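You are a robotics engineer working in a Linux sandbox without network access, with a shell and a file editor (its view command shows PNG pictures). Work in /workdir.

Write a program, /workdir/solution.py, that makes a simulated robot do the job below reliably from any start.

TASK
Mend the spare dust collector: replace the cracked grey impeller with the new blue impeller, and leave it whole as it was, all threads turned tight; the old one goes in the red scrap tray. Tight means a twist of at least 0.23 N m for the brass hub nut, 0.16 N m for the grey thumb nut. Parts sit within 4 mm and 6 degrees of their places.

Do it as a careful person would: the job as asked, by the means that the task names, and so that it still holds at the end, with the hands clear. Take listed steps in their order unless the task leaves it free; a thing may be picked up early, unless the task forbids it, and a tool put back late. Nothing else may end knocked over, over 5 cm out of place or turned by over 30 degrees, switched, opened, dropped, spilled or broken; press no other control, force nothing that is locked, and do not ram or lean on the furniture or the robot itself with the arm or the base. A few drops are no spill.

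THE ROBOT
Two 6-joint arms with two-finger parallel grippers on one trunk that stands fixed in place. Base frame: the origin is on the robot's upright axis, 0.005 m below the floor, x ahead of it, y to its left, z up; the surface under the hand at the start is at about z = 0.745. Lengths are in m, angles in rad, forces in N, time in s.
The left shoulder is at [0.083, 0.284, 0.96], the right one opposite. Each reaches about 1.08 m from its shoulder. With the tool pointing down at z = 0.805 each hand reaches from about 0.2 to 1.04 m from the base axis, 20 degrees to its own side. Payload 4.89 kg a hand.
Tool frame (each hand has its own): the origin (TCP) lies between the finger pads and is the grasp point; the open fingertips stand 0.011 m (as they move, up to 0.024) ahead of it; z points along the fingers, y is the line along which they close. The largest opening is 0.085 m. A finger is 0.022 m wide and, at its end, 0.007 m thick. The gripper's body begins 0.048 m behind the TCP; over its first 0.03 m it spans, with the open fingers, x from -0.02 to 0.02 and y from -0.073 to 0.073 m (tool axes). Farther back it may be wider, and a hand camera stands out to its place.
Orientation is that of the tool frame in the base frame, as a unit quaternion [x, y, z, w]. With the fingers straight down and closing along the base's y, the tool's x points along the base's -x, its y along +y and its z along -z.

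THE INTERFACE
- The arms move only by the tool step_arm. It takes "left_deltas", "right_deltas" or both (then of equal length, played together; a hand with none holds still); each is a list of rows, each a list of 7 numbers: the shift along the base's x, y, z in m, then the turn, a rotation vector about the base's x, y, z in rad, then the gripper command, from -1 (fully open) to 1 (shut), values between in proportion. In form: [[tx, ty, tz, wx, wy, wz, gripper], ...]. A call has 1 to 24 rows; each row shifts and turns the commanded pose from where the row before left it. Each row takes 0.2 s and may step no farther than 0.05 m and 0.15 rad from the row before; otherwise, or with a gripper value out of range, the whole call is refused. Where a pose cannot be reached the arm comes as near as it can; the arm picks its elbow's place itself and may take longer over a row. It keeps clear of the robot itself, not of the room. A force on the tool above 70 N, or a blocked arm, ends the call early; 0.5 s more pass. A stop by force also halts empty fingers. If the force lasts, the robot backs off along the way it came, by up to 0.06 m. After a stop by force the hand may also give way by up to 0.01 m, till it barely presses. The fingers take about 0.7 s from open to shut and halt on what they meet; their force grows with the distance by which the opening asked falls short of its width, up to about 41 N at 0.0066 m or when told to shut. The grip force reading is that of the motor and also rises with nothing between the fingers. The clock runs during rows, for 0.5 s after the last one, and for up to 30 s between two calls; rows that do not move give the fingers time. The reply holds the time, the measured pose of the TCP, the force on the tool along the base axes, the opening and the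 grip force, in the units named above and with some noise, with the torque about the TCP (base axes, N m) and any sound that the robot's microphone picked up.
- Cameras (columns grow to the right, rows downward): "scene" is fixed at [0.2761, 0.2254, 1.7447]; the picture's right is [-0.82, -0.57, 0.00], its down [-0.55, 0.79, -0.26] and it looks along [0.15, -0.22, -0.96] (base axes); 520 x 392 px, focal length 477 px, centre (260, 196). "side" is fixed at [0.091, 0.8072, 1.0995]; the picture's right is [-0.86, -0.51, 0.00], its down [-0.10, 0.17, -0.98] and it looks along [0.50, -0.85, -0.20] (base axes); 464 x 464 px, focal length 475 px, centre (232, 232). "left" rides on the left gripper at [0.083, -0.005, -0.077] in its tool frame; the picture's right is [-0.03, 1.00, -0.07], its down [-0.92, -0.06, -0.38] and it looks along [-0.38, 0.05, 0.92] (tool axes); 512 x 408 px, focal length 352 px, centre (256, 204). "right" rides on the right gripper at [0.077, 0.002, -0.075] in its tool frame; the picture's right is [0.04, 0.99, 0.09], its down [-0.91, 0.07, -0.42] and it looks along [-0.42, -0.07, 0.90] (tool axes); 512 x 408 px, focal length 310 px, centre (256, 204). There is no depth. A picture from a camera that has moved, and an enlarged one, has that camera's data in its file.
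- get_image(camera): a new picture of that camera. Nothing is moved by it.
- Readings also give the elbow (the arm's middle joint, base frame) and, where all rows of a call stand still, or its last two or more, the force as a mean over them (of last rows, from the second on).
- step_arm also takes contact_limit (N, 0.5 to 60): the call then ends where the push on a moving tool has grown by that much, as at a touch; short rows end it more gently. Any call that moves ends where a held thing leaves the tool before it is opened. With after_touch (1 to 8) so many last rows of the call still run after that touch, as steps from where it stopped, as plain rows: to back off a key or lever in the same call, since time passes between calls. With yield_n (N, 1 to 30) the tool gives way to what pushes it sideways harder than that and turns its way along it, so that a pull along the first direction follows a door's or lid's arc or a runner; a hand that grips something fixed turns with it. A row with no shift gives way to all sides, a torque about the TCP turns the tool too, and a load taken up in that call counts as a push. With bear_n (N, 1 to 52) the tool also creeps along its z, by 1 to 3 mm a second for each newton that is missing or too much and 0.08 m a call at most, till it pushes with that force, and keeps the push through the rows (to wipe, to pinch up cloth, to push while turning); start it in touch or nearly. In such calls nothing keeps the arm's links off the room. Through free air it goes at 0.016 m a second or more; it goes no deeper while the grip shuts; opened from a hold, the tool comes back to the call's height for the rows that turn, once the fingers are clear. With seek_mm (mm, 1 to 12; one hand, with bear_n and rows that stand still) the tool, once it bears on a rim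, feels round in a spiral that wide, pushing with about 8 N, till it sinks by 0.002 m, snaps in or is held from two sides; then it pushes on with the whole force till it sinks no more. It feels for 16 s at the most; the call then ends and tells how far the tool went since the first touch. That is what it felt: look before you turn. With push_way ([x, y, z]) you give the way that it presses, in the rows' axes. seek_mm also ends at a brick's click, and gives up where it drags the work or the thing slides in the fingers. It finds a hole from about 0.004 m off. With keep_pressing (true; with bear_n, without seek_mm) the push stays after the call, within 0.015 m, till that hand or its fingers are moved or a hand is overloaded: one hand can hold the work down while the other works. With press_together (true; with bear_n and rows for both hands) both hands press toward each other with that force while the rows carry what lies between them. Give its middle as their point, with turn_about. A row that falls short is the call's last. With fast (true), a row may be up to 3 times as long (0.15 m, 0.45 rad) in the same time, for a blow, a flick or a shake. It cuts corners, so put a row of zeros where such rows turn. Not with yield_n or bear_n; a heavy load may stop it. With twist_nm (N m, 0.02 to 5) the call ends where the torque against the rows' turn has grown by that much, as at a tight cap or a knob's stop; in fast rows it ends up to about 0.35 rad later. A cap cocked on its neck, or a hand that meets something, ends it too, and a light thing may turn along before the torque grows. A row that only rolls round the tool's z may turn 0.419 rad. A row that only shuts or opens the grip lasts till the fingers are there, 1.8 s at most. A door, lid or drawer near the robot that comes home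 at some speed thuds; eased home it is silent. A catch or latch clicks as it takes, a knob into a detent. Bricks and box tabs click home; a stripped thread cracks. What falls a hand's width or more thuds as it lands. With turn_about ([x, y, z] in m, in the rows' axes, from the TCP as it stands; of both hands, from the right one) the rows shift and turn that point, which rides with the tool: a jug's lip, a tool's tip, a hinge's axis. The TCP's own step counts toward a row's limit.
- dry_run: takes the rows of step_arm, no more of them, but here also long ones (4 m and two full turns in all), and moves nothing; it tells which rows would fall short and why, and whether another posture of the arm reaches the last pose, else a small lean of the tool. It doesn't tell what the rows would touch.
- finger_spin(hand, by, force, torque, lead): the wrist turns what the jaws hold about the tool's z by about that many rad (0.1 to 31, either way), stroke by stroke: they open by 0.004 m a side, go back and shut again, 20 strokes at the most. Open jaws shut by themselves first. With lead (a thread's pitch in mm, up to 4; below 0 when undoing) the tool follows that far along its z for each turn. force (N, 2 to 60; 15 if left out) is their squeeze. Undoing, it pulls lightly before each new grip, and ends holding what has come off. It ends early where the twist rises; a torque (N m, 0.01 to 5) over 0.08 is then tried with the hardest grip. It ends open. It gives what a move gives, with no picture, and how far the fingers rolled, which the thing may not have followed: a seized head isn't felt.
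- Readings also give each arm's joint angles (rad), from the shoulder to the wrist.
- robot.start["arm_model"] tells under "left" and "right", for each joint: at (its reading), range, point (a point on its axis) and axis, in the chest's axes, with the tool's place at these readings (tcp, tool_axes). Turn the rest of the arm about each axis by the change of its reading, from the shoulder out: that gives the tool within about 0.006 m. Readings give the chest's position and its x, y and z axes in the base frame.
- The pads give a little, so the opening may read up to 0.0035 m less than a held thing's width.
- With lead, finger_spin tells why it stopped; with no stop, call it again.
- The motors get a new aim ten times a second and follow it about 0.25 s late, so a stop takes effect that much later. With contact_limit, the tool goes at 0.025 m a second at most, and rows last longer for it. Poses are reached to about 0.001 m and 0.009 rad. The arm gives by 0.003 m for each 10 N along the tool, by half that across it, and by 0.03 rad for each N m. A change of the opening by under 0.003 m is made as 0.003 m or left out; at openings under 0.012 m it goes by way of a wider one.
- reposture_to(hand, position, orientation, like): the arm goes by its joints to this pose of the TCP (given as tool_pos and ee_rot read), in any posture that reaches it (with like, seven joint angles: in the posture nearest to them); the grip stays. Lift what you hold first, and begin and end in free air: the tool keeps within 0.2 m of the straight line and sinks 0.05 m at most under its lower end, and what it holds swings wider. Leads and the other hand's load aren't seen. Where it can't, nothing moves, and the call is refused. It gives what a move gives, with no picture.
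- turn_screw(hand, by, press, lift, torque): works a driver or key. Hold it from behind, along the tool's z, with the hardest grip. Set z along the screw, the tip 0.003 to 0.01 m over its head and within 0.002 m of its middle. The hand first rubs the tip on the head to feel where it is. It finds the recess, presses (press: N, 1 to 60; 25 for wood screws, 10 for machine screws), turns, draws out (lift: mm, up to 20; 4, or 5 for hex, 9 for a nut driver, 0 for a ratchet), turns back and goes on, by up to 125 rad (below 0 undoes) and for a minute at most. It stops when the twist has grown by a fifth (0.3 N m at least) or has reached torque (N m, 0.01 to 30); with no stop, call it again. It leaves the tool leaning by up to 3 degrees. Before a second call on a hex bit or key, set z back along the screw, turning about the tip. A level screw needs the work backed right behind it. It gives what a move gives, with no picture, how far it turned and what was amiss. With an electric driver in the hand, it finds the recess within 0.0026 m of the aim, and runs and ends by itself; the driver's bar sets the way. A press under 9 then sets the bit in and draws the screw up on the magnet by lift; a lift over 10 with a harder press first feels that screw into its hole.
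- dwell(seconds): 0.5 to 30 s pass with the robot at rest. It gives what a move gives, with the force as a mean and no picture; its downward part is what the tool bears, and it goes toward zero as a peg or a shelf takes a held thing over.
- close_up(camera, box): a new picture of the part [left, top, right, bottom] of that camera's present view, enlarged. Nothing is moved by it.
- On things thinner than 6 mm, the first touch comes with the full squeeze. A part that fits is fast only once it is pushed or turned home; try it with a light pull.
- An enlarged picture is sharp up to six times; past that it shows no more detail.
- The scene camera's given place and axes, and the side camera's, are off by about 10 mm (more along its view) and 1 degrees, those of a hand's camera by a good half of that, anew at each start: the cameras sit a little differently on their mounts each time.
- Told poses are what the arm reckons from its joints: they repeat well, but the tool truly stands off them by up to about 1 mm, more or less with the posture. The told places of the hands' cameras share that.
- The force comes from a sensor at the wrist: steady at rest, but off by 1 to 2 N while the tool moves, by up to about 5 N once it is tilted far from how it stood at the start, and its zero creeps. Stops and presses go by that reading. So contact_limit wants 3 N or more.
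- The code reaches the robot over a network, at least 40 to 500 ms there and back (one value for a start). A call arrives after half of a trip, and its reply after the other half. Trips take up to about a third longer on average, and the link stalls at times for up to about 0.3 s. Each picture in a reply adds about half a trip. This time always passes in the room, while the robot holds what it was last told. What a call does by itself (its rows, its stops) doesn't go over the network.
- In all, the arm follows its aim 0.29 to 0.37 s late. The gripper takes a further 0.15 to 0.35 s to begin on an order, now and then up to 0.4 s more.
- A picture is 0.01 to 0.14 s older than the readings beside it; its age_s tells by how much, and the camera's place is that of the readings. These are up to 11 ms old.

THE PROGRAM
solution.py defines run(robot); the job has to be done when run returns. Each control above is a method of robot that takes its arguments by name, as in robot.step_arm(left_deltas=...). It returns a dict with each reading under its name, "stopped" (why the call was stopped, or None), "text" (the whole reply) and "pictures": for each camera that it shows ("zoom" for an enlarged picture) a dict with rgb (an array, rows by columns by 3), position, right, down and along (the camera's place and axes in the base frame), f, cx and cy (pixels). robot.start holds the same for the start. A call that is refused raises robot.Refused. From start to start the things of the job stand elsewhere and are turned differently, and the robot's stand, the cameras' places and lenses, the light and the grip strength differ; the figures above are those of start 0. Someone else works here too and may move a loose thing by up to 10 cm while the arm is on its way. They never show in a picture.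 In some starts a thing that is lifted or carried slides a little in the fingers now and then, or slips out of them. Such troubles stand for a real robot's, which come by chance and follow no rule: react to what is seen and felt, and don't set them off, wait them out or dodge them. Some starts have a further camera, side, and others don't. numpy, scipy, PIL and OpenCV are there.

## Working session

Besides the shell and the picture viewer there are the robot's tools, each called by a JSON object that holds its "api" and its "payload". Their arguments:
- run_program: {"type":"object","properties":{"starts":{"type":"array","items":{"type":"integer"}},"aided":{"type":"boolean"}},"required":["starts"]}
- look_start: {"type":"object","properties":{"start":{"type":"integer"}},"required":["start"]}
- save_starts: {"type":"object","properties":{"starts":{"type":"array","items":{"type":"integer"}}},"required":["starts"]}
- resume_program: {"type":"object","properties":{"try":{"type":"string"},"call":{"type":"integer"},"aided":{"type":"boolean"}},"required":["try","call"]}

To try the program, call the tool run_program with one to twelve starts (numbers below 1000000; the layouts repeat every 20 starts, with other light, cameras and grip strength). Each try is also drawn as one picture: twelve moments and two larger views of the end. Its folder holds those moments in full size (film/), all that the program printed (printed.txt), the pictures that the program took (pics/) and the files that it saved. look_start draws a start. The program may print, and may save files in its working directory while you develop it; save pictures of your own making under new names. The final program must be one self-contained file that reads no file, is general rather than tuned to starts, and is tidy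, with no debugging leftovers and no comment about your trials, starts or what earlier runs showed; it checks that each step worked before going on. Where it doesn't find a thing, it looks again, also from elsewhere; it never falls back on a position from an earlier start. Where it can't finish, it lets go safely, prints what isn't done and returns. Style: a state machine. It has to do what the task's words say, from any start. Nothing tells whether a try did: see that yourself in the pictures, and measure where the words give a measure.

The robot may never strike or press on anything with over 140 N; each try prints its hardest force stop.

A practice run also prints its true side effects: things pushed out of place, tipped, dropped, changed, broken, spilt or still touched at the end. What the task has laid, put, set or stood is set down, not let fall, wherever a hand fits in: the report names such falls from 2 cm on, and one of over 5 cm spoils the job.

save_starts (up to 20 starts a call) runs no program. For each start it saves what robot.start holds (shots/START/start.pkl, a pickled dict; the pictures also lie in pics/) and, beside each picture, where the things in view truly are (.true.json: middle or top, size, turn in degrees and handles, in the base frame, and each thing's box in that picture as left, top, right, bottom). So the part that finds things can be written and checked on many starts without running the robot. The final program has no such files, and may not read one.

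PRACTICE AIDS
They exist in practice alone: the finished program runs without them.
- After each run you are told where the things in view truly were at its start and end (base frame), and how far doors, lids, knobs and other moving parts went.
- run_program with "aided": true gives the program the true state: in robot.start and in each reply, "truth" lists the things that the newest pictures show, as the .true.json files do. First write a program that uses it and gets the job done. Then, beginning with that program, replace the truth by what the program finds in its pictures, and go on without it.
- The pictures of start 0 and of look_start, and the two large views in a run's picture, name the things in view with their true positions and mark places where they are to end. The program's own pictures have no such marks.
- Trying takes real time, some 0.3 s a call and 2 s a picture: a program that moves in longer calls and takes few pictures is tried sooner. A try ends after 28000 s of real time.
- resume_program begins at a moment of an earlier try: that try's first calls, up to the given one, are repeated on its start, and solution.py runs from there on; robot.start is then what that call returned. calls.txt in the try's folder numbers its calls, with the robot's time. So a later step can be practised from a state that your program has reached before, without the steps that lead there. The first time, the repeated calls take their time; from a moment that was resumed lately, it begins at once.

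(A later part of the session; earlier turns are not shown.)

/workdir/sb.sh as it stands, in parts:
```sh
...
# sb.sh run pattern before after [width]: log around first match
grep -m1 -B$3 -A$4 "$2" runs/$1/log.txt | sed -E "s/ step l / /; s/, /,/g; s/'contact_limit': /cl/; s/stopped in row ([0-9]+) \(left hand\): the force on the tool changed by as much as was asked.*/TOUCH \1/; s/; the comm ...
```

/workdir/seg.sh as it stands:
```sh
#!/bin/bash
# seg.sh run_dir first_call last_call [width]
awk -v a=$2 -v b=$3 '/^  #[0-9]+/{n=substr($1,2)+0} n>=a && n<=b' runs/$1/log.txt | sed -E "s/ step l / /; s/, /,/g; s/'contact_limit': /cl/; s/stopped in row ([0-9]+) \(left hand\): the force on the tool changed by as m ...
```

```bash
cd /workdir && ./seg.sh 013_start86 372 400 190; echo ......; ./seg.sh 013_start86 552 600 190
```

```text
  #372 729 n1 d[0.0,0.0,0.0] w0.00  [0.497,0.2762,0.8057] y-167.6 t0.2 F [-0.5,-0.1,0.0] T [0.02,-0.08,0.0] g 0.0328 0.0 
  #373 733 n15 d[0.0,0.0,2.0] w5.80  [0.4969,0.2759,0.8043] y164.7 t0.1 F [-0.5,-0.1,0.1] T [0.01,-0.06,0.0] g 0.0333 0.4 
  #374 734 n1 d[0.0,0.0,1.2] w0.00  [0.4968,0.2759,0.8053] y164.8 t0.1 F [-0.2,-0.4,0.3] T [0.05,-0.03,0.0] g 0.0328 0.2 
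  #375 736 n1 d[0.0,0.0,0.0] w0.00  [0.4967,0.2761,0.8054] y164.7 t0.6 F [-0.4,0.6,0.7] T [0.08,-0.09,-0.01] g 0.0225 92.5 
  #376 737 n1 d[0.0,0.0,-2.0] w0.00  [0.4967,0.2761,0.8054] y164.7 t0.6 F [-1.6,0.4,6.1] T [0.04,-0.03,-0.01] g 0.0225 92.6 
  #377 742 n24 d[0.0,0.0,-0.5] w-2.96 {'twist_nm': 0.1} [0.4966,0.2763,0.805] y-4.5 t0.2 F [-0.6,0.4,2.9] T [0.02,0.01,0.0] g 0.0225 92.7 
  #378 748 n23 d[0.0,0.0,-0.5] w-2.84 {'twist_nm': 0.1} [0.4968,0.2762,0.8047] y-167.3 t0.3 F [0.1,0.2,3.4] T [0.0,0.17,0.03] g 0.0225 92.4 
  #379 750 n1 d[0.0,0.0,0.0] w0.00  [0.4967,0.2762,0.8047] y-167.3 t0.2 F [-0.4,-0.3,0.1] T [0.05,-0.06,0.0] g 0.034 0.7 
  #380 754 n15 d[0.0,0.0,2.0] w5.80  [0.4967,0.2759,0.8051] y165.2 t0.3 F [-0.1,-0.3,0.2] T [0.06,-0.01,0.0] g 0.034 0.0 
  #381 756 n1 d[0.0,0.0,0.0] w0.00  [0.4968,0.276,0.8053] y165.1 t0.2 F [0.0,1.2,0.5] T [0.04,-0.05,0.01] g 0.0227 93.2 
  #382 757 n1 d[0.0,0.0,-2.0] w0.00  [0.4968,0.276,0.8053] y165.1 t0.2 F [-1.5,0.7,5.8] T [0.05,-0.02,0.01] g 0.0227 93.0 
  #383 760 n24 d[0.0,0.0,-0.5] w-2.96 {'twist_nm': 0.1} [0.4963,0.276,0.8051] y93.8 t0.2 F [1.4,0.3,0.2] T [0.12,0.33,-0.1] g 0.0227 92.5 stopped in row 12 (left hand): the torque grew by th
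STATE tighten fit hub nut t=760 call=383 cpu=38
  #384 762 n1 d[0.0,0.0,0.0] w0.00  [0.4963,0.276,0.805] y94.1 t0.2 F [-0.1,0.1,0.2] T [0.0,-0.03,0.02] g 0.0333 0.6 
  #385 763 n4 d[0.0,0.0,-0.8] w1.24  [0.4969,0.2759,0.8044] y165.6 t0.3 F [-0.3,0.2,0.0] T [-0.01,-0.03,0.01] g 0.0333 0.1 
  #386 765 n1 d[0.0,0.0,0.0] w0.00  [0.4968,0.2758,0.8045] y165.5 t0.3 F [1.2,0.4,0.3] T [0.12,-0.09,0.01] g 0.0227 92.8 
  #387 766 n1 d[0.0,0.0,-5.0] w0.00  [0.4968,0.2758,0.8045] y165.5 t0.3 F [-3.8,0.3,14.1] T [0.32,-0.12,0.07] g 0.0227 92.7 
  #388 767 n1 d[0.0,0.0,-0.1] w-0.06  [0.4968,0.2758,0.8045] y162.4 t0.3 F [-1.5,-0.8,10.6] T [0.54,-0.09,0.09] g 0.0227 92.5 
  #389 768 n1 d[0.0,0.0,-0.1] w-0.06  [0.4968,0.2757,0.8044] y158.8 t0.3 F [-3.5,1.0,14.5] T [-0.34,0.33,0.3] g 0.0227 93.1 
  #390 769 n1 d[0.0,0.0,-0.1] w-0.06  [0.4968,0.2757,0.8043] y155.6 t0.3 F [-3.5,-0.5,13.5] T [0.42,-0.1,0.34] g 0.0227 92.9 
  #391 770 n1 d[0.0,0.0,-0.1] w-0.06  [0.4968,0.2757,0.8043] y152.5 t0.3 F [-4.1,0.5,14.3] T [0.06,-0.08,0.51] g 0.0227 92.9 
  #392 771 n1 d[0.0,0.0,-0.1] w-0.06  [0.4968,0.2757,0.8043] y149.3 t0.4 F [-4.2,-0.1,17.1] T [-0.19,0.31,0.52] g 0.0227 92.8 
  #393 772 n1 d[0.0,0.0,-0.1] w-0.06  [0.4968,0.2756,0.8042] y145.9 t0.4 F [-4.7,-0.3,16.2] T [0.13,-0.17,0.64] g 0.0227 93.3 
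  #394 773 n1 d[0.0,0.0,6.5] w-0.00  [0.4964,0.2755,0.8043] y144.8 t0.4 F [-3.8,-1.3,0.2] T [0.32,-0.35,0.13] g 0.0227 92.7 
  #395 775 n1 d[0.0,0.0,0.0] w0.00  [0.497,0.2758,0.8054] y144.8 t0.4 F [-0.1,0.0,0.1] T [0.0,-0.01,0.01] g 0.034 0.0 
TIGHT hub nut True 9 30 34 51 52 64
STATE inspect fit hub nut t=775 call=395 cpu=38
  #396 776 n2 d[0.0,0.0,72.7] w-0.00  [0.4969,0.2757,0.8778] y144.8 t0.4 F [-0.6,0.0,-0.2] T [0.01,-0.08,-0.02] g 0.034 0.0 
  #397 779 n8 d[0.0,0.0,0.0] w-2.95  [0.4969,0.2756,0.878] y-24.2 t0.3 F [-0.3,0.1,-0.1] T [-0.02,-0.04,0.01] g 0.034 0.1 
  #398 780 n1 d[1.4,0.2,1.3] w0.00  [0.4979,0.2758,0.8791] y-24.1 t0.3 F [-0.7,0.2,0.2] T [-0.03,-0.1,0.0] g 0.034 0.1 
  #399 781 n2 d[0.0,0.0,0.0] w-0.00  [0.4979,0.2758,0.8791] y-24.1 t0.3 F [-0.8,0.2,0.0] T [-0.02,-0.1,-0.01] g 0.034 0.1 
  #400 pic left
      T spare dust collector case [0.496,0.276,0.786] 78.0 0 [0.733,0.839]
      T blue impeller [0.497,0.273,0.766] -61.0 0 [0.756,0.777]
      T brass hub nut [0.496,0.276,0.783] 161.0 0 [0.777,0.788]
    fit case #400 dof3 [0.5011 0.2771 0.733 ] yaw -70.2 tilt 0.0 sc 1.018 sup 0.16 paint 0.33 share 0.76 moved [3.4 0.9 0. ]
......
  #552 1011 n1 d[0.0,0.0,0.0] w0.00  [0.4805,0.2033,0.8575] y155.5 t0.3 F [0.5,1.6,0.3] T [0.06,-0.05,-0.01] g 0.0225 92.6 
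  #553 1012 n1 d[0.0,0.0,-2.0] w-0.00  [0.4805,0.2033,0.8575] y155.5 t0.3 F [-1.0,1.0,5.6] T [0.09,0.0,-0.01] g 0.0225 92.4 
  #554 1018 n24 d[0.0,0.0,-0.5] w-2.96 {'twist_nm': 0.1} [0.4816,0.2031,0.8569] y-14.3 t0.4 F [1.0,0.9,4.7] T [-0.01,-0.26,0.04] g 0.0225 92.9 
  #555 1024 n23 d[0.0,0.0,-0.5] w-2.84 {'twist_nm': 0.1} [0.4801,0.2028,0.8565] y-177.1 t0.5 F [0.2,-0.1,3.0] T [0.34,0.02,0.03] g 0.0225 92.7 
  #556 1025 n1 d[0.0,0.0,0.0] w0.00  [0.4803,0.2031,0.8555] y-177.1 t0.2 F [0.1,-0.3,0.7] T [0.05,0.02,0.01] g 0.034 0.2 
  #557 1029 n15 d[0.0,0.0,2.0] w5.80  [0.4802,0.2033,0.8567] y155.4 t0.2 F [-0.2,0.1,0.3] T [-0.02,-0.02,0.0] g 0.034 0.9 
  #558 1031 n1 d[0.0,0.0,0.0] w0.00  [0.4803,0.2036,0.8567] y155.3 t0.2 F [-0.1,1.3,0.4] T [0.01,-0.08,0.02] g 0.0227 92.9 
  #559 1032 n1 d[0.0,0.0,-2.0] w-0.00  [0.4803,0.2036,0.8567] y155.3 t0.2 F [-1.6,1.2,5.6] T [0.02,-0.03,0.03] g 0.0227 93.0 
  #560 1034 n24 d[0.0,0.0,-0.5] w-2.96 {'twist_nm': 0.1} [0.4804,0.204,0.8565] y101.8 t0.5 F [1.2,1.3,0.3] T [0.13,0.48,-0.01] g 0.0227 93.6 stopped in row 9 (left hand): the torque grew by 
STATE tighten fit second thumb nut t=1034 call=560 cpu=41
  #561 1036 n1 d[0.0,0.0,0.0] w0.00  [0.4811,0.2033,0.8565] y102.0 t0.5 F [-0.6,0.0,0.9] T [0.0,-0.08,0.01] g 0.034 0.1 
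  #562 1037 n3 d[0.0,0.0,-0.3] w0.94  [0.4809,0.2033,0.8563] y156.1 t0.2 F [0.0,-0.3,0.9] T [0.06,0.03,0.01] g 0.034 0.3 
  #563 1038 n1 d[-0.4,0.5,-0.1] w-0.01  [0.481,0.2045,0.8564] y155.6 t0.6 F [0.0,-0.1,0.5] T [0.02,-0.01,0.0] g 0.034 0.2 
  #564 1040 n1 d[0.0,0.0,0.0] w0.00  [0.4808,0.2041,0.8566] y155.6 t0.6 F [-2.6,-3.1,2.9] T [-0.13,-0.07,0.05] g 0.0225 92.5 
  #565 1041 n1 d[0.0,0.0,-5.0] w0.00  [0.4808,0.2041,0.8566] y155.6 t0.7 F [-3.4,0.0,12.8] T [0.32,-0.16,-0.02] g 0.0225 92.4 
  #566 1042 n1 d[0.0,0.0,-0.1] w-0.06  [0.4808,0.2041,0.8566] y152.3 t0.5 F [-2.5,-0.2,13.8] T [0.5,-0.23,0.01] g 0.0225 92.5 
  #567 1043 n1 d[0.0,0.0,-0.1] w-0.06  [0.4807,0.2041,0.8565] y148.7 t0.4 F [-6.0,0.9,19.1] T [-0.2,0.16,0.09] g 0.0225 92.2 
  #568 1044 n1 d[0.0,0.0,-0.1] w-0.06  [0.4808,0.2041,0.8565] y145.6 t0.6 F [-4.8,-0.4,16.2] T [0.29,-0.08,0.16] g 0.0225 92.6 
  #569 1045 n1 d[0.0,0.0,-0.1] w-0.06  [0.4808,0.2041,0.8564] y142.1 t0.6 F [-2.5,0.6,14.4] T [0.22,0.0,0.21] g 0.0225 92.8 
  #570 1046 n1 d[0.0,0.0,-0.1] w-0.06  [0.4808,0.2042,0.8563] y138.5 t0.5 F [-3.0,-0.3,15.1] T [0.37,0.04,0.26] g 0.0225 92.5 
  #571 1048 n1 d[0.0,0.0,-0.1] w-0.06  [0.4809,0.2042,0.8563] y135.5 t0.5 F [-4.8,0.2,15.5] T [0.19,-0.43,0.21] g 0.0225 92.7 
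  #572 1048 n1 d[0.0,0.0,-0.1] w-0.06  [0.4809,0.2042,0.8562] y132.2 t0.4 F [-2.5,0.4,15.4] T [0.1,0.31,0.3] g 0.0225 93.0 
  #573 1050 n1 d[0.0,0.0,-0.1] w-0.06  [0.4809,0.2042,0.8561] y128.7 t0.4 F [-4.5,0.8,16.0] T [0.17,-0.29,0.4] g 0.0225 92.7 
  #574 1051 n1 d[0.0,0.0,-0.1] w-0.06  [0.481,0.2041,0.856] y125.0 t0.7 F [-5.0,1.0,16.3] T [0.26,-0.51,-0.04] g 0.0225 92.9 
  #575 1053 n1 d[0.0,0.0,6.7] w-0.00  [0.4808,0.2042,0.856] y124.8 t0.5 F [-2.5,0.2,0.7] T [-0.11,-0.08,-0.1] g 0.0225 92.3 
  #576 1055 n1 d[0.0,0.0,0.0] w0.00  [0.4809,0.2044,0.8569] y124.8 t0.9 F [-0.5,-0.2,0.6] T [0.04,-0.05,0.0] g 0.034 0.1 
TIGHT second thumb nut False 1 9 16 21 26 21 30 40 -4
STATE screw_down fit second thumb nut t=1055 call=576 cpu=42
  #577 1056 n2 d[0.0,0.0,-0.8] w0.54  [0.4809,0.2043,0.856] y155.6 t0.6 F [-0.1,-0.1,0.6] T [0.03,0.0,0.02] g 0.034 0.1 
  #578 1058 n1 d[0.0,0.0,0.0] w0.00  [0.4809,0.2043,0.8559] y155.5 t0.6 F [0.4,-1.7,0.7] T [0.18,-0.39,-0.25] g 0.0227 92.8 
  #579 1059 n1 d[0.0,0.0,-2.0] w0.00  [0.481,0.2043,0.8559] y155.6 t0.6 F [-1.6,0.8,5.7] T [-0.07,-0.13,0.21] g 0.0227 92.5 
  #580 1060 n24 d[0.0,0.0,-0.5] w-2.96 {'twist_nm': 0.1} [0.481,0.2044,0.8558] y154.8 t0.6 F [1.5,1.6,0.4] T [-0.09,0.02,-0.23] g 0.0227 92.4 stopped in row 2 (left hand): the torque grew by
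STATE tighten fit second thumb nut t=1060 call=580 cpu=42
  #581 1062 n1 d[0.0,0.0,0.0] w0.00  [0.4809,0.2043,0.8557] y155.4 t0.6 F [-0.4,0.1,0.5] T [0.0,-0.05,0.01] g 0.0333 0.0 
  #582 1063 n1 d[0.0,0.0,0.4] w0.01  [0.4809,0.2043,0.8557] y156.1 t0.6 F [-0.4,0.4,1.0] T [-0.05,-0.03,0.02] g 0.0333 0.0 
  #583 1065 n1 d[0.0,0.0,0.0] w0.00  [0.481,0.2044,0.8558] y156.1 t0.6 F [0.2,1.2,0.5] T [-0.69,0.11,-0.1] g 0.0227 92.4 
  #584 1066 n1 d[0.0,0.0,-5.0] w0.00  [0.481,0.2044,0.8557] y156.1 t0.5 F [-2.5,1.2,12.2] T [0.01,0.08,-0.27] g 0.0227 92.8 
  #585 1067 n1 d[0.0,0.0,-0.1] w-0.06  [0.481,0.2043,0.8556] y153.4 t0.5 F [-4.2,1.2,14.3] T [0.32,-0.13,0.42] g 0.0227 92.5 
  #586 1068 n1 d[0.0,0.0,-0.1] w-0.06  [0.481,0.2043,0.8555] y150.3 t0.5 F [-3.6,1.1,14.5] T [-0.04,0.19,0.47] g 0.0227 92.9 
  #587 1069 n1 d[0.0,0.0,-0.1] w-0.06  [0.4809,0.2043,0.8554] y146.8 t0.4 F [-3.9,0.3,13.8] T [0.4,-0.14,0.54] g 0.0227 92.9 
  #588 1070 n1 d[0.0,0.0,-0.1] w-0.06  [0.481,0.2043,0.8554] y143.5 t0.5 F [-3.4,0.1,14.0] T [0.16,0.05,0.5] g 0.0227 93.0 
  #589 1071 n1 d[0.0,0.0,5.6] w0.00  [0.4809,0.2042,0.8553] y143.0 t0.4 F [2.3,-0.7,-0.1] T [0.27,-0.18,0.14] g 0.0227 92.9 
  #590 1072 n1 d[0.0,0.0,0.0] w0.00  [0.481,0.2042,0.8564] y142.6 t0.8 F [-0.5,-0.1,0.9] T [0.01,-0.06,0.0] g 0.0333 0.5 
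TIGHT second thumb nut True 42 47 54 50
STATE inspect fit second thumb nut t=1072 call=590 cpu=42
  #591 1073 n1 d[0.0,0.0,31.1] w0.00  [0.481,0.2043,0.8877] y142.4 t0.8 F [-0.3,-0.5,0.0] T [0.08,-0.04,0.01] g 0.0333 0.0 
  #592 1076 n7 d[0.0,0.0,0.0] w-2.68  [0.481,0.2043,0.8876] y-11.3 t0.5 F [-0.2,-0.1,0.6] T [0.03,-0.01,-0.01] g 0.0333 0.1 
  #593 1077 n1 d[0.1,-2.1,43.7] w-0.00  [0.481,0.2021,0.9313] y-11.4 t0.2 F [-0.4,-0.2,0.6] T [0.05,-0.05,0.02] g 0.0333 0.4 
  #594 1078 n2 d[0.0,0.0,0.0] w0.00  [0.4811,0.2021,0.9313] y-11.4 t0.2 F [-0.5,-0.4,0.9] T [0.08,-0.07,0.01] g 0.0333 0.0 
  #595 pic left
      T spare dust collector case [0.427,0.153,0.786] -136.0 0 [0.733,0.839]
      T blue impeller [0.428,0.155,0.766] 85.0 0 [0.756,0.777]
      T fan guard [0.427,0.154,0.806] 44.0 0 [0.8,0.812]
      T pleated filter cassette [0.426,0.154,0.817] 43.0 0 [0.808,0.826]
      T padded grille [0.427,0.153,0.828] 43.0 0 [0.808,0.848]
      T grey thumb nut [0.357,0.054,0.739] -41.0 0 [0.733,0.746]
      T grey thumb nut [0.481,0.204,0.835] 146.0 0 [0.829,0.841]
    fit grille #595 dof3 [0.4974 0.2737 0.8085] yaw -102.7 tilt 0.0 sc 1.018 sup 0.15 paint 0.00 share 0.68 moved [ 1.2 -1.5  0. ]
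  #596 1080 n5 d[15.4,72.9,181.8] w0.21  [0.4969,0.2756,1.1129] y0.7 t0.2 F [-0.3,-0.8,0.4] T [0.12,-0.05,0.02] g 0.0333 0.1 
  #597 1082 n2 d[0.0,0.0,0.0] w-0.00  [0.4966,0.2752,1.1133] y0.7 t0.1 F [-0.3,-0.4,0.7] T [0.07,-0.04,0.0] g 0.0333 0.1 
  #598 pic left
    fit grille #598 dof3 [0.4975 0.2751 0.8085] yaw -101.1 tilt 0.0 sc 1.018 sup 0.18 paint 0.00 share 0.98 moved [ 1.3 -0.1  0. ]
    fit grille #598 dof3 [0.427  0.1537 0.8085] yaw 43.4 tilt 0.0 sc 1.018 sup 0.96 paint 1.00 share 0.59 moved [-0.7 -0.7  0. ]
    fit grille #598 dof3 [0.4464 0.172  0.8085] yaw 43.1 tilt 0.0 sc 1.018 sup 0.71 paint 0.80 share 0.73 moved [-0.3  1.4  0. ]
    fit grille #598 dof3 [0.4994 0.0775 0.8085] yaw -136.5 tilt 0.0 sc 1.018 sup 0.32 paint 1.00 share 0.81 moved [ 1.1 -0.9  0. ]
    fit grille #598 dof3 [0.4637 0.1151 0.8085] yaw 43.7 tilt 0.0 sc 1.018 sup 0.55 paint 0.00 share 0.81 moved [ 0.7 -1.3  0. ]
  #599 1083 n1 d[0.0,0.0,0.0] w0.30  [0.4966,0.2752,1.1133] y17.8 t0.1 F [0.0,0.0,0.4] T [0.03,0.02,0.01] g 0.0333 0.1 
  #600 1085 n5 d[-69.7,-121.4,-160.0] w-0.30  [0.4267,0.154,0.9533] y0.8 t0.3 F [0.0,0.3,1.0] T [-0.03,0.01,0.01] g 0.0333 0.1 
```

```bash
cd /workdir && for s in 75 71 81 82 83 86 89 80 84 87; do echo -n "$s: "; grep -A6 "^STATE tighten" runs/013_start$s/log.txt | grep "d\[0.0, 0.0, -5.0\]" | sed -E 's/.* F (\[[^]]*\]).* g /\1 /' | tr '\n' ';'; echo; done; for d in runs/012_*; do echo -n "$d: "; grep -m1 "d\[0.0, 0.0, -5.0\]" $d/log.txt | sed -E 's/.* F (\[[^]]*\]).* g /\1 /'; done; cat probe12.py | head -90
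```

```text
75: [-3.5, 0.9, 10.0] 0.0232 73.4 ;[-5.2, -0.5, 13.2] 0.0235 72.5 ;
71: [-4.4, 0.8, 16.4] 0.0235 76.8 ;[-3.6, -0.2, 13.1] 0.0241 76.4 ;[-3.5, -3.0, 13.6] 0.0241 76.4 ;
81: [-2.9, 1.6, 12.3] 0.0228 52.7 ;[-1.7, 1.3, 10.5] 0.0228 52.8 ;
82: [-3.0, 0.7, 12.3] 0.0224 82.9 ;[-0.7, 2.9, 11.1] 0.0224 82.4 ;
83: [-1.5, 1.7, 14.1] 0.0224 70.0 ;[-3.8, 0.7, 12.6] 0.0224 70.5 ;[-7.1, -1.0, 17.7] 0.0224 70.9 ;
86: [-3.8, 0.3, 14.1] 0.0227 92.7 ;[-3.4, 0.0, 12.8] 0.0225 92.4 ;[-2.5, 1.2, 12.2] 0.0227 92.8 ;[0.5, 3.8, 11.9] 0.0227 92.8 ;
89: [-5.2, -1.6, 12.8] 0.0232 90.3 ;[-2.5, 1.5, 11.7] 0.0232 90.8 ;[-4.0, 0.9, 14.4] 0.0232 90.5 ;
80: [-2.9, 1.5, 13.6] 0.0224 51.7 ;[-3.6, 1.4, 12.8] 0.022 51.3 ;[-2.0, 0.7, 10.7] 0.022 52.2 ;[-2.1, 0.8, 12.7] 0.0224 51.3 ;
84: [-3.3, -2.0, 12.3] 0.0227 42.4 ;[-2.5, 1.2, 11.8] 0.0227 43.2 ;[-2.3, 2.0, 13.0] 0.023 42.5 ;
87: [-4.2, 6.6, 12.9] 0.0235 88.0 ;[-2.2, 2.9, 11.1] 0.0235 87.8 ;[-0.4, 3.3, 6.9] 0.0235 87.5 ;
runs/012_start60: [-1.6, 0.0, 12.2] 0.0224 93.5 
runs/012_start62: [-2.5, 1.3, 14.1] 0.0224 60.8 
runs/012_start63: [-3.5, 7.3, 16.0] 0.0224 90.2 
runs/012_start66: [-1.7, -0.5, 12.7] 0.0227 46.6 
runs/012_start68: [-2.8, -0.2, 12.3] 0.0237 83.8 
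runs/012_start69: [-4.0, 2.5, 14.0] 0.0232 84.1 
runs/012_start71: [-0.5, -3.8, 12.8] 0.0235 77.0 
runs/012_start78: [2.8, -0.1, 5.1] 0.0232 92.1 

# ---- probe: tightening variants, drops
import random
def angle_now(job, tag):
    o = job.robot.r.get_image(camera=job.arm.side); job.robot.n += 1
    c = [x['yaw'] for x in o['truth'] if 'case' in x['name'] and 'centre' in x]
    u = [x['yaw'] for x in o['truth'] if 'nut' in x['name'] and 'goal' not in x['name'] and 'centre' in x and flat_distance(x['centre'], job.arm.pose.p) < .012]
    print('EX', tag, 'case', c, 'nut', [round((c[0] - y) % 360) for y in u] if c else None)
def tz(arm): return float(arm.read('ft_torque')[2])
def refind(job, nut):
    job.arm.grip(nut.opening); job.locate(nut); job.reach_for(nut)
def loosen(job, nut, a=1.3):
    arm = job.arm; refind(job, nut); job.wind_back(nut, 0.5); job.close_on(nut)
    arm.move(arm.aim.shifted(-PRESS * UP)); arm.roll(a, swing=0.1); arm.move(arm.aim.shifted(PRESS * UP)); arm.grip(nut.opening)
def steps(job, nut, zero, cap):
    arm = job.arm; tw = []; fz = []; extra = 0
    arm.move(arm.aim.shifted(-PRESS * UP))
    while len(tw) < cap and extra < 3:
        arm.roll(-0.06, -0.1 * MM); tw.append(tz(arm) - zero); fz.append(round(arm.read('ft_force')[2]))
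        if extra or sum(tw[-6:]) / 6 > nut.torque + 0.1: extra += 1
    print('EX gf', arm.read('gripper_force'), 'tw', np.round(tw, 2).tolist(), 'fz', fz)
    arm.move(arm.aim.at_height(arm.pose.p[2] + MM))
def experiment(job, nut):
    arm = job.arm; print('EX NUT', nut.name)
    refind(job, nut); angle_now(job, 'initial')
    loosen(job, nut, 0.6); refind(job, nut); job.wind_back(nut, 1.5); zero = tz(arm)
    arm.grip(nut.width * nut.mm - 2.5 * MM); arm.move(arm.aim.shifted(-3 * MM * UP)); after = 0
    for k in range(22):
        arm.roll(-0.07); t = [tz(arm) - zero]
        angle_now(job, 'cal gf %.0f T %.2f' % (arm.read('gripper_force'), t[0]))
        after += after > 0 or t[0] > 0.06
        if after > 7: break
    arm.move(arm.aim.at_height(arm.pose.p[2] + MM))
    cap = 16 if nut is job.hub_nut else 26
    for variant in 'ABCD':
        loosen(job, nut, 1.6); refind(job, nut); job.wind_back(nut, WRIST_RANGE); job.close_on(nut); arm.move(arm.aim.shifted(-2 * MM * UP))
        arm.roll(-4, -0.6 * MM, swing=0.125, twist_nm=0.1)
        job.wind_back(nut, min(arm.wrist(arm.aim) + 1.5, WRIST_RANGE)); zero = tz(arm)
        angle_now(job, variant + ' onset')
        if variant == 'A': job.close_on(nut); steps(job, nut, zero, cap)
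        if variant == 'B': arm.grip(nut.width * nut.mm - 4 * MM); steps(job, nut, zero, cap)
        if variant == 'C':
            arm.reply = job.robot.finger_spin(hand=arm.side, by=2.0, force=25, torque=nut.torque + 0.12, lead=1.0); arm.aim = arm.pose; arm.opening = 0.03
            print('EX', ' | '.join(l for l in arm.reply['text'].split('\n') if not l.startswith(('left_', 'right_', 'chest'))))
        if variant == 'D':
            job.close_on(nut); arm.move(arm.aim.shifted(-PRESS * UP)); y = arm.pose.yaw
            arm.roll(-0.6 if nut is job.hub_nut else -0.9, -1 * MM, swing=0.08)
            print('EX T %.2f fz %.0f' % (tz(arm) - zero, arm.read('ft_force')[2])); arm.move(arm.aim.at_height(arm.pose.p[2] + MM))
        arm.grip(nut.opening); angle_now(job, variant + ' end')
def drop(job, part, point, z):
    arm = job.arm
    hand = job.delivery(Pose([*point[:2], z], yaw=job.case.pose.yaw))
    hand = Pose(arm.within_reach(hand.p), hand.R)
    start = Pose(hand.p + 0.06 * unit((arm.aim.p - hand.p) * (1, 1, 0)), hand.R)
    job.cross(start); arm.move(start)
    arm.opening = part.opening + 0.015; arm.glide(hand, 0.015); job.load = None
    print('DROP', part.name, (arm.pose @ job.in_hand).p.tolist())
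    p = (arm.pose @ job.in_hand).p; arm.grip(WIDE_OPEN); arm.move(arm.aim.at_height(job.table.z + 0.3))
    for dx, dy, h in ((0, 0, 0.3), (0, 0.07, 0.24), (0, -0.07, 0.24)):
        arm.move(Pose(arm.within_reach(np.array([p[0] + dx, p[1] + dy, job.table.z + h]))), pause=1); arm.look()
    part.pose = None
def probe(job):
    rnd = random.Random(int(job.case.pose.p[0] * 1e5))
    def finish_step():
        n = len(job.steps); state = job.inspect
        while len(job.steps) == n:
            try: state = state()
            except Setback as e: print('Setback:', e); state = job.recover
    for k in range(6):
        if k in (0, 5):
            try: experiment(job, job.part)
            except Setback as e: print('Setback: in experiment', e); job.recover()
        finish_step()
    c, t = job.case.pose.p, job.tray.pose.p
    plates = [job.grille, job.filter, job.guard]; rnd.shuffle(plates)
    small = [job.hub_nut, job.new_impeller, job.old_impeller][::-1]
    for k, part in enumerate(small + plates + job.thumb_nuts):
        try:
            job.arm.grip(part.opening); job.locate(part); job.reach_for(part); job.close_on(part); job.take(part)
            job.arm.feel(job.arm.aim.shifted(0.04 * UP), force=9)
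            way = unit((part.pose.p - c) * (1, 1, 0)) if k else unit((t - c) * (1, 1, 0))
            if k == 0: point = t - way * rnd.uniform(0.05, 0.11)
            elif k in (1, 2): point = c + way * rnd.uniform(0.03, 0.12)
            elif k == 3: point = c + way * rnd.uniform(0.06, 0.15)
            elif k == 4: point = c + way * rnd.uniform(0.0, 0.1)
            elif k == 5: point = t + unit((c - t) * (1, 1, 0)) * 0.1 + (-0.06, 0, 0)
            else: point = c + way * rnd.uniform(0.05, 0.11)
            drop(job, part, point, job.case.top + (0.02 if k < 4 else 0.045))
        except Setback as e:
            print('Setback: in drop', e); job.load = None; job.arm.grip(WIDE_OPEN); job.arm.aim = job.arm.pose; job.arm.feel(job.arm.aim.shifted(0.05 * UP), force=9)
```

```bash
cd /workdir && for d in runs/012_*; do echo "$d"; grep "^EX" $d/log.txt | cut -c1-230; done | head -90
```

```text
runs/012_start60
EX NUT first thumb nut
EX initial case [-41.0] nut [0]
EX cal gf 26 T 0.01 case [-41.0] nut [329]
EX cal gf 26 T 0.01 case [-41.0] nut [333]
EX cal gf 27 T 0.03 case [-41.0] nut [337]
EX cal gf 26 T 0.05 case [-41.0] nut [341]
EX cal gf 26 T 0.08 case [-41.0] nut [345]
EX cal gf 26 T 0.07 case [-41.0] nut [349]
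EX cal gf 26 T 0.10 case [-41.0] nut [352]
EX cal gf 26 T 0.15 case [-41.0] nut [356]
EX cal gf 26 T 0.17 case [-41.0] nut [359]
EX cal gf 26 T 0.12 case [-41.0] nut [2]
EX cal gf 16 T 0.02 case [-45.0] nut [259]
EX cal gf 26 T 0.01 case [-45.0] nut [263]
EX A onset case [-45.0] nut [349]
EX gf 93.6 tw [0.11, 0.13, 0.15, 0.18, 0.09, 0.24, 0.27, 0.34, 0.35, 0.47, 0.42, 0.54] fz [16, 15, 13, 12, 16, 13, 14, 19, 16, 16, 15, 18]
EX A end case [-47.0] nut [28]
EX B onset case [-46.0] nut [351]
EX gf 45.7 tw [0.05, 0.14, 0.2, 0.22, 0.25, 0.3, 0.32, 0.36, 0.41, 0.4] fz [15, 16, 16, 16, 15, 17, 15, 14, 17, 17]
EX B end case [-47.0] nut [21]
EX C onset case [-46.0] nut [350]
EX t: 349.8 | stops so far: 1, the hardest at 70 N | fingers rolled: 2.007 | strokes: 2
EX C end case [-133.0] nut [17]
EX D onset case [-132.0] nut [354]
EX T 0.54 fz 15
EX D end case [-141.0] nut [36]
EX NUT hub nut
EX initial case [145.0] nut [0]
EX cal gf 26 T 0.02 case [144.0] nut [329]
EX cal gf 26 T 0.00 case [144.0] nut [333]
EX cal gf 26 T 0.01 case [144.0] nut [337]
EX cal gf 26 T 0.02 case [144.0] nut [341]
EX cal gf 26 T 0.06 case [144.0] nut [345]
EX cal gf 26 T 0.07 case [144.0] nut [349]
EX cal gf 26 T 0.12 case [144.0] nut [352]
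EX cal gf 25 T 0.14 case [144.0] nut [353]
EX cal gf 24 T 0.18 case [144.0] nut [354]
EX cal gf 24 T 0.22 case [144.0] nut [356]
EX cal gf 23 T 0.21 case [144.0] nut [358]
EX cal gf 24 T 0.17 case [144.0] nut [358]
EX cal gf 24 T 0.15 case [144.0] nut [358]
EX A onset case [146.0] nut [357]
EX gf 94.1 tw [0.19, 0.13, 0.19, 0.48, 0.5, 0.4, 0.52, 0.69, 0.75] fz [16, 15, 15, 16, 14, 13, 20, 18, 20]
EX A end case [138.0] nut [18]
EX B onset case [-133.0] nut [16]
EX gf 44.7 tw [0.23, 0.21, 0.25, 0.35, 0.3, 0.32, 0.29, 0.26, 0.36, 0.42, 0.48, 0.39, 0.34] fz [15, 14, 14, 14, 13, 11, 10, 10, 11, 11, 11, 10, 10]
EX B end case [-133.0] nut [18]
EX C onset case [-43.0] nut [17]
EX t: 1006.9 | stops so far: 1, the hardest at 70 N | fingers rolled: 2.007 | strokes: 2
EX C end case [-158.0] nut [16]
EX D onset case [-69.0] nut [15]
EX T 0.60 fz 14
EX D end case [-102.0] nut [16]
runs/012_start62
EX NUT first thumb nut
EX initial case [-99.0] nut [0]
EX cal gf 18 T 0.02 case [-99.0] nut [330]
EX cal gf 17 T 0.01 case [-99.0] nut [334]
EX cal gf 17 T 0.04 case [-99.0] nut [338]
EX cal gf 17 T 0.04 case [-99.0] nut [342]
EX cal gf 17 T 0.08 case [-99.0] nut [346]
EX cal gf 17 T 0.09 case [-99.0] nut [350]
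EX cal gf 17 T 0.12 case [-99.0] nut [354]
EX cal gf 17 T 0.18 case [-99.0] nut [358]
EX cal gf 18 T 0.13 case [-99.0] nut [1]
EX cal gf 18 T 0.18 case [-99.0] nut [2]
EX cal gf 18 T 0.17 case [-99.0] nut [2]
EX cal gf 17 T 0.11 case [-99.0] nut [2]
EX A onset case [-99.0] nut [350]
EX gf 60.5 tw [0.12, 0.07, 0.2, 0.12, 0.2, 0.15, 0.38, 0.44, 0.5, 0.51, 0.58] fz [13, 12, 13, 14, 13, 16, 11, 13, 15, 14, 15]
EX A end case [-99.0] nut [24]
EX B onset case [-99.0] nut [354]
EX gf 20.6 tw [0.13, 0.15, 0.14, 0.13, 0.18, 0.06, 0.2, 0.23, 0.16, 0.23, 0.19, 0.2, 0.15, 0.16, 0.14, 0.17, 0.17, 0.2, 0.26, 0.21, 0.23, 0.25, 0.27, 0.25, 0.26, 0.25] fz [13, 12, 12, 12, 10, 10, 10, 9, 9, 10, 9, 7, 8, 8, 8, 7, 11
EX B end case [-99.0] nut [40]
EX C onset case [-99.0] nut [351]
EX t: 372.5 | fingers rolled: 0.14 | strokes: 2 | stopped: the twist at the wrist rose to the torque asked for
EX C end case [-99.0] nut [11]
EX D onset case [-99.0] nut [347]
EX T 0.67 fz 17
EX D end case [-99.0] nut [32]
EX NUT hub nut
EX initial case [-99.0] nut [0]
EX cal gf 17 T 0.01 case [-99.0] nut [329]
EX cal gf 17 T -0.01 case [-99.0] nut [333]
EX cal gf 17 T -0.01 case [-99.0] nut [337]
EX cal gf 17 T 0.01 case [-99.0] nut [341]
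EX cal gf 18 T 0.03 case [-99.0] nut [345]
EX cal gf 17 T 0.05 case [-99.0] nut [349]
EX cal gf 17 T 0.08 case [-99.0] nut [351]
```

```bash
cd /workdir && for s in 86 83 84 80; do echo "=== $s"; grep -B3 -A4 "^STATE screw_down" runs/013_start$s/log.txt | grep -v "^STATE\|TIGHT" | sed -E "s/ step l / /; s/, /,/g; s/'contact_limit': /cl/; s/stopped in row ([0-9]+) \(left hand\): the force on the tool changed by as much as was asked.*/TOUCH \1/; s/; the commanded pose.*//; s/ +/ /g" | cut -c1-175 | head -15; done
```

```text
=== 86
 #343 664 n1 d[0.3,0.3,-0.4] w0.00 [0.498,0.2766,0.8161] y-9.8 t0.3 F [0.3,0.3,0.0] T [-0.04,0.06,0.01] g 0.0225 92.8 
 #344 666 n1 d[-0.4,-0.3,0.4] w0.00 [0.4968,0.276,0.8168] y-9.3 t0.5 F [-0.1,0.1,0.2] T [-0.01,0.0,0.0] g 0.0225 92.3 
 #345 667 n7 d[0.0,0.0,-15.6] w0.00 {cl3.0} [0.4969,0.2759,0.8096] y-9.3 t0.2 F [0.4,1.1,-2.0] T [-0.35,0.09,0.03] g 0.0225 92.7 TOUCH 5
 #346 670 n8 d[0.0,0.0,0.0] w3.04 [0.4972,0.2762,0.8084] y164.8 t0.1 F [0.0,-0.4,-6.3] T [0.04,0.05,-0.13] g 0.0225 92.3 
 #347 671 n1 d[0.0,0.0,-2.0] w0.00 [0.4975,0.2762,0.8084] y164.8 t0.1 F [-0.5,0.1,1.7] T [-0.02,0.01,0.01] g 0.0225 93.1 
 #348 675 n15 d[0.0,0.0,-0.9] w-5.80 {'twist_nm': 0.15} [0.4972,0.2764,0.8076] y-167.5 t0.2 F [-0.6,0.4,3.6] T [-0.04,0.1,0.04] g 0.0225 92.2 
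 #349 676 n1 d[0.0,0.0,0.0] w0.00 [0.4972,0.2763,0.8067] y-167.6 t0.2 F [-0.2,0.0,0.5] T [0.01,-0.01,0.02] g 0.0333 0.1 
--
 #521 940 n1 d[0.0,0.0,4.1] w0.00 [0.4827,0.2027,0.8702] y-12.0 t0.2 F [0.0,-0.2,0.3] T [0.03,0.02,0.0] g 0.0227 92.9 
 #522 941 n1 d[-1.4,0.9,0.0] w0.00 [0.4815,0.2036,0.8701] y-11.5 t0.4 F [-0.4,0.0,0.2] T [0.0,-0.04,0.0] g 0.0227 93.2 
 #523 943 n7 d[0.0,0.0,-16.6] w0.00 {cl3.0} [0.4807,0.2032,0.8616] y-11.5 t0.3 F [-0.1,-0.3,0.9] T [0.02,0.01,0.01] g 0.0227 92.6 TOUCH 6
 #524 945 n8 d[0.0,0.0,0.0] w2.91 [0.48,0.2023,0.8616] y155.0 t0.7 F [-2.7,0.6,1.3] T [-0.36,0.08,-0.79] g 0.0227 93.1 
 #525 946 n1 d[0.0,0.0,-2.0] w-0.00 [0.48,0.2023,0.8616] y155.0 t0.8 F [-3.6,-1.4,5.7] T [-0.4,0.2,-0.7] g 0.0227 92.4 
 #526 950 n15 d[0.0,0.0,-0.9] w-5.80 {'twist_nm': 0.15} [0.4808,0.2035,0.8605] y-175.4 t0.5 F [-3.3,1.2,7.1] T [-0.28,-0.23,0.03] g 0.0225 92.6 
 #527 952 n1 d[0.0,0.0,0.0] w0.00 [0.4808,0.2034,0.8605] y-175.5 t0.4 F [-0.4,-0.2,0.1] T [0.03,-0.02,0.01] g 0.034 0.0 
=== 83
 #349 632 n1 d[-0.5,-0.3,0.1] w0.00 [0.4765,0.1396,0.8212] y-8.3 t0.0 F [-0.1,0.0,0.0] T [-0.01,-0.03,-0.02] g 0.0224 70.7 
 #350 634 n1 d[0.4,0.0,0.2] w0.00 [0.4774,0.1393,0.8222] y-8.3 t0.0 F [-0.1,-0.1,-0.5] T [0.01,-0.04,0.0] g 0.0224 70.8 
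 #351 635 n7 d[0.0,0.0,-15.4] w0.00 {cl3.0} [0.4773,0.1393,0.8142] y-8.3 t0.0 F [-0.1,-0.2,0.2] T [0.01,-0.02,0.01] g 0.0224 70.7 TOUCH 6
 #352 637 n7 d[0.0,0.0,0.0] w2.72 [0.4775,0.14,0.8134] y147.8 t0.2 F [0.0,0.0,-3.5] T [-0.06,-0.05,-0.21] g 0.0224 70.7 
 #353 638 n1 d[0.0,0.0,-2.0] w0.00 [0.4777,0.14,0.8134] y148.3 t0.3 F [0.2,0.0,1.6] T [0.0,0.04,0.0] g 0.0224 70.5 
 #354 642 n15 d[0.0,0.0,-0.9] w-5.80 {'twist_nm': 0.15} [0.4771,0.1396,0.8125] y175.6 t0.5 F [-0.2,-1.6,3.5] T [0.25,-0.05,0.03] g 0.0224 70.6 
 #355 643 n1 d[0.0,0.0,0.0] w0.00 [0.477,0.1399,0.8114] y175.5 t0.1 F [-0.1,0.3,0.1] T [-0.05,-0.03,0.0] g 0.0336 0.0 
--
 #568 946 n1 d[-0.3,-0.6,0.0] w-0.00 [0.4073,0.1187,0.8724] y16.4 t0.2 F [0.6,0.3,-0.7] T [-0.07,0.07,-0.01] g 0.0224 70.6 
 #569 946 n1 d[-0.8,0.0,0.2] w0.00 [0.4062,0.1191,0.8723] y16.9 t0.3 F [1.1,0.3,-0.9] T [-0.05,0.15,-0.01] g 0.0224 71.0 
 #570 948 n7 d[0.0,0.0,-16.4] w0.00 {cl3.0} [0.4059,0.1188,0.8655] y16.9 t0.2 F [0.0,-0.1,0.3] T [-0.11,0.09,0.01] g 0.0224 69.9 TOUCH 6
 #571 950 n6 d[0.0,0.0,0.0] w2.19 [0.4062,0.119,0.8654] y141.0 t0.3 F [1.6,0.9,-1.1] T [0.25,-0.34,-0.51] g 0.0224 71.1 
 #572 951 n1 d[0.0,0.0,-2.0] w-0.00 [0.4068,0.119,0.8653] y141.4 t0.1 F [-0.6,0.4,5.3] T [0.44,-0.46,-0.57] g 0.0224 70.9 
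 #573 955 n15 d[0.0,0.0,-0.9] w-5.80 {'twist_nm': 0.15} [0.4067,0.1189,0.8645] y170.8 t0.5 F [-0.9,0.2,5.8] T [0.29,-0.01,0.02] g 0.0224 70.2 
 #574 957 n1 d[0.0,0.0,0.0] w0.00 [0.4067,0.1189,0.8646] y170.7 t0.5 F [0.1,0.7,-0.2] T [-0.12,0.02,0.0] g 0.0336 0.0 
=== 84
 #363 678 n2 d[0.0,0.0,-64.5] w0.00 [0.5601,0.1116,0.8153] y14.7 t0.5 F [0.1,0.4,0.3] T [-0.05,0.03,0.02] g 0.023 42.8 
 #364 679 n7 d[0.0,0.0,-15.7] w0.00 {cl3.0} [0.5598,0.1116,0.8093] y14.7 t0.3 F [0.5,0.0,0.4] T [-0.02,0.1,0.02] g 0.0227 42.7 TOUCH 5
 #365 681 n6 d[0.0,0.0,0.0] w2.32 [0.5602,0.112,0.8092] y147.6 t0.4 F [0.1,0.5,-0.3] T [-0.03,-0.02,-0.35] g 0.0227 42.4 
 #366 682 n1 d[0.0,0.0,-2.0] w-0.00 [0.5603,0.1119,0.8092] y148.0 t0.3 F [-0.6,0.4,2.4] T [0.0,-0.03,-0.35] g 0.0227 42.7 
 #367 686 n15 d[0.0,0.0,-0.9] w-5.80 {'twist_nm': 0.15} [0.5604,0.1118,0.8083] y176.6 t0.3 F [-0.7,0.5,5.3] T [0.03,0.09,0.03] g 0.0227 42.8 
 #368 688 n1 d[0.0,0.0,0.0] w0.00 [0.5603,0.1118,0.8084] y176.4 t0.3 F [0.0,-0.1,0.3] T [0.01,0.01,-0.01] g 0.0335 0.1 
--
 #679 1099 n1 d[0.2,-0.8,-0.2] w0.00 [0.614,0.0579,0.8693] y45.0 t0.3 F [0.6,0.3,0.2] T [-0.06,0.07,0.03] g 0.0227 43.0 
 #680 1100 n1 d[-0.3,0.0,0.0] w-0.00 [0.6135,0.0581,0.8694] y44.6 t0.3 F [0.4,0.0,0.5] T [-0.01,0.06,0.03] g 0.0227 42.5 
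 #681 1101 n7 d[0.0,0.0,-16.7] w0.00 {cl3.0} [0.6135,0.0577,0.862] y44.7 t0.1 F [0.7,0.3,0.5] T [-0.08,0.12,0.06] g 0.0227 42.8 TOUCH 5
 #682 1103 n5 d[0.0,0.0,0.0] w1.75 [0.6141,0.0581,0.862] y144.4 t0.1 F [1.4,0.4,0.8] T [0.13,-0.01,-0.33] g 0.0227 42.4 
 #683 1104 n1 d[0.0,0.0,-2.0] w0.00 [0.614,0.058,0.862] y144.8 t0.2 F [-0.8,0.6,4.8] T [0.23,-0.04,-0.1] g 0.0227 42.3 
 #684 1108 n15 d[0.0,0.0,-0.9] w-5.80 {'twist_nm': 0.15} [0.614,0.0582,0.8612] y173.3 t0.3 F [-1.3,2.8,6.3] T [0.22,0.04,0.04] g 0.0227 43.0 
 #685 1110 n1 d[0.0,0.0,0.0] w0.00 [0.6141,0.0583,0.8612] y173.2 t0.3 F [0.3,0.0,0.4] T [-0.02,0.04,0.02] g 0.0335 0.0 
--
=== 80
 #370 735 n2 d[0.0,0.0,-63.1] w0.00 [0.5302,0.169,0.8275] y18.6 t0.4 F [0.3,0.3,0.2] T [-0.03,0.06,0.01] g 0.0224 52.2 
 #371 737 n7 d[0.0,0.0,-15.4] w0.00 {cl3.0} [0.5304,0.1695,0.8206] y18.6 t0.3 F [0.0,0.6,0.5] T [-0.04,0.03,0.02] g 0.0224 51.8 TOUCH 5
 #372 739 n6 d[0.0,0.0,0.0] w2.34 [0.5302,0.1691,0.8202] y153.1 t0.6 F [-2.5,-1.6,-0.2] T [-0.09,-0.08,-0.23] g 0.022 51.5 
 #373 740 n1 d[0.0,0.0,-2.0] w0.00 [0.5302,0.1691,0.8201] y153.2 t0.5 F [-4.0,-0.9,2.6] T [-0.08,-0.04,-0.2] g 0.022 51.7 
 #374 744 n15 d[0.0,0.0,-0.9] w-5.80 {'twist_nm': 0.15} [0.5303,0.1691,0.8193] y-178.4 t0.4 F [-1.7,-0.1,4.7] T [0.14,0.1,0.02] g 0.022 51.8 
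 #375 746 n1 d[0.0,0.0,0.0] w0.00 [0.5302,0.1691,0.8192] y-178.4 t0.4 F [-0.3,0.5,0.0] T [-0.07,-0.02,0.02] g 0.0329 0.0 
--
 #434 869 n1 d[0.0,0.0,4.7] w0.00 [0.5297,0.1693,0.8125] y20.0 t0.2 F [0.3,0.2,0.1] T [-0.01,0.01,0.08] g 0.0224 51.8 
 #435 871 n1 d[0.0,0.0,0.0] w0.00 [0.5298,0.1695,0.8135] y19.5 t0.2 F [-0.2,0.4,0.4] T [-0.05,-0.01,-0.01] g 0.0329 0.2 
 #436 873 n6 d[0.0,0.0,2.1] w2.33 [0.5296,0.1694,0.8154] y153.4 t0.0 F [-0.6,-0.3,0.1] T [0.05,-0.06,-0.02] g 0.0329 0.1 
 #437 875 n1 d[0.0,0.0,0.0] w0.00 [0.5295,0.1693,0.8154] y153.4 t0.0 F [-0.4,-0.3,0.1] T [-0.15,0.01,0.01] g 0.022 51.7 
 #438 876 n1 d[0.0,0.0,-2.0] w0.00 [0.5295,0.1693,0.8154] y153.4 t0.1 F [-1.0,0.1,3.2] T [-0.11,0.03,0.07] g 0.022 51.6 
 #439 877 n24 d[0.0,0.0,-0.5] w-2.96 {'twist_nm': 0.1} [0.5295,0.1693,0.8152] y152.6 t0.2 F [0.2,0.4,0.3] T [0.0,-0.02,-0.28] g 0.022 51.9 stopped in row 2 (left hand): the to
--
 #595 1104 n1 d[0.2,-0.3,0.3] w-0.00 [0.5852,0.1201,0.8811] y-41.1 t0.1 F [-0.3,0.0,-0.3] T [0.02,-0.01,0.01] g 0.0224 51.8 
```

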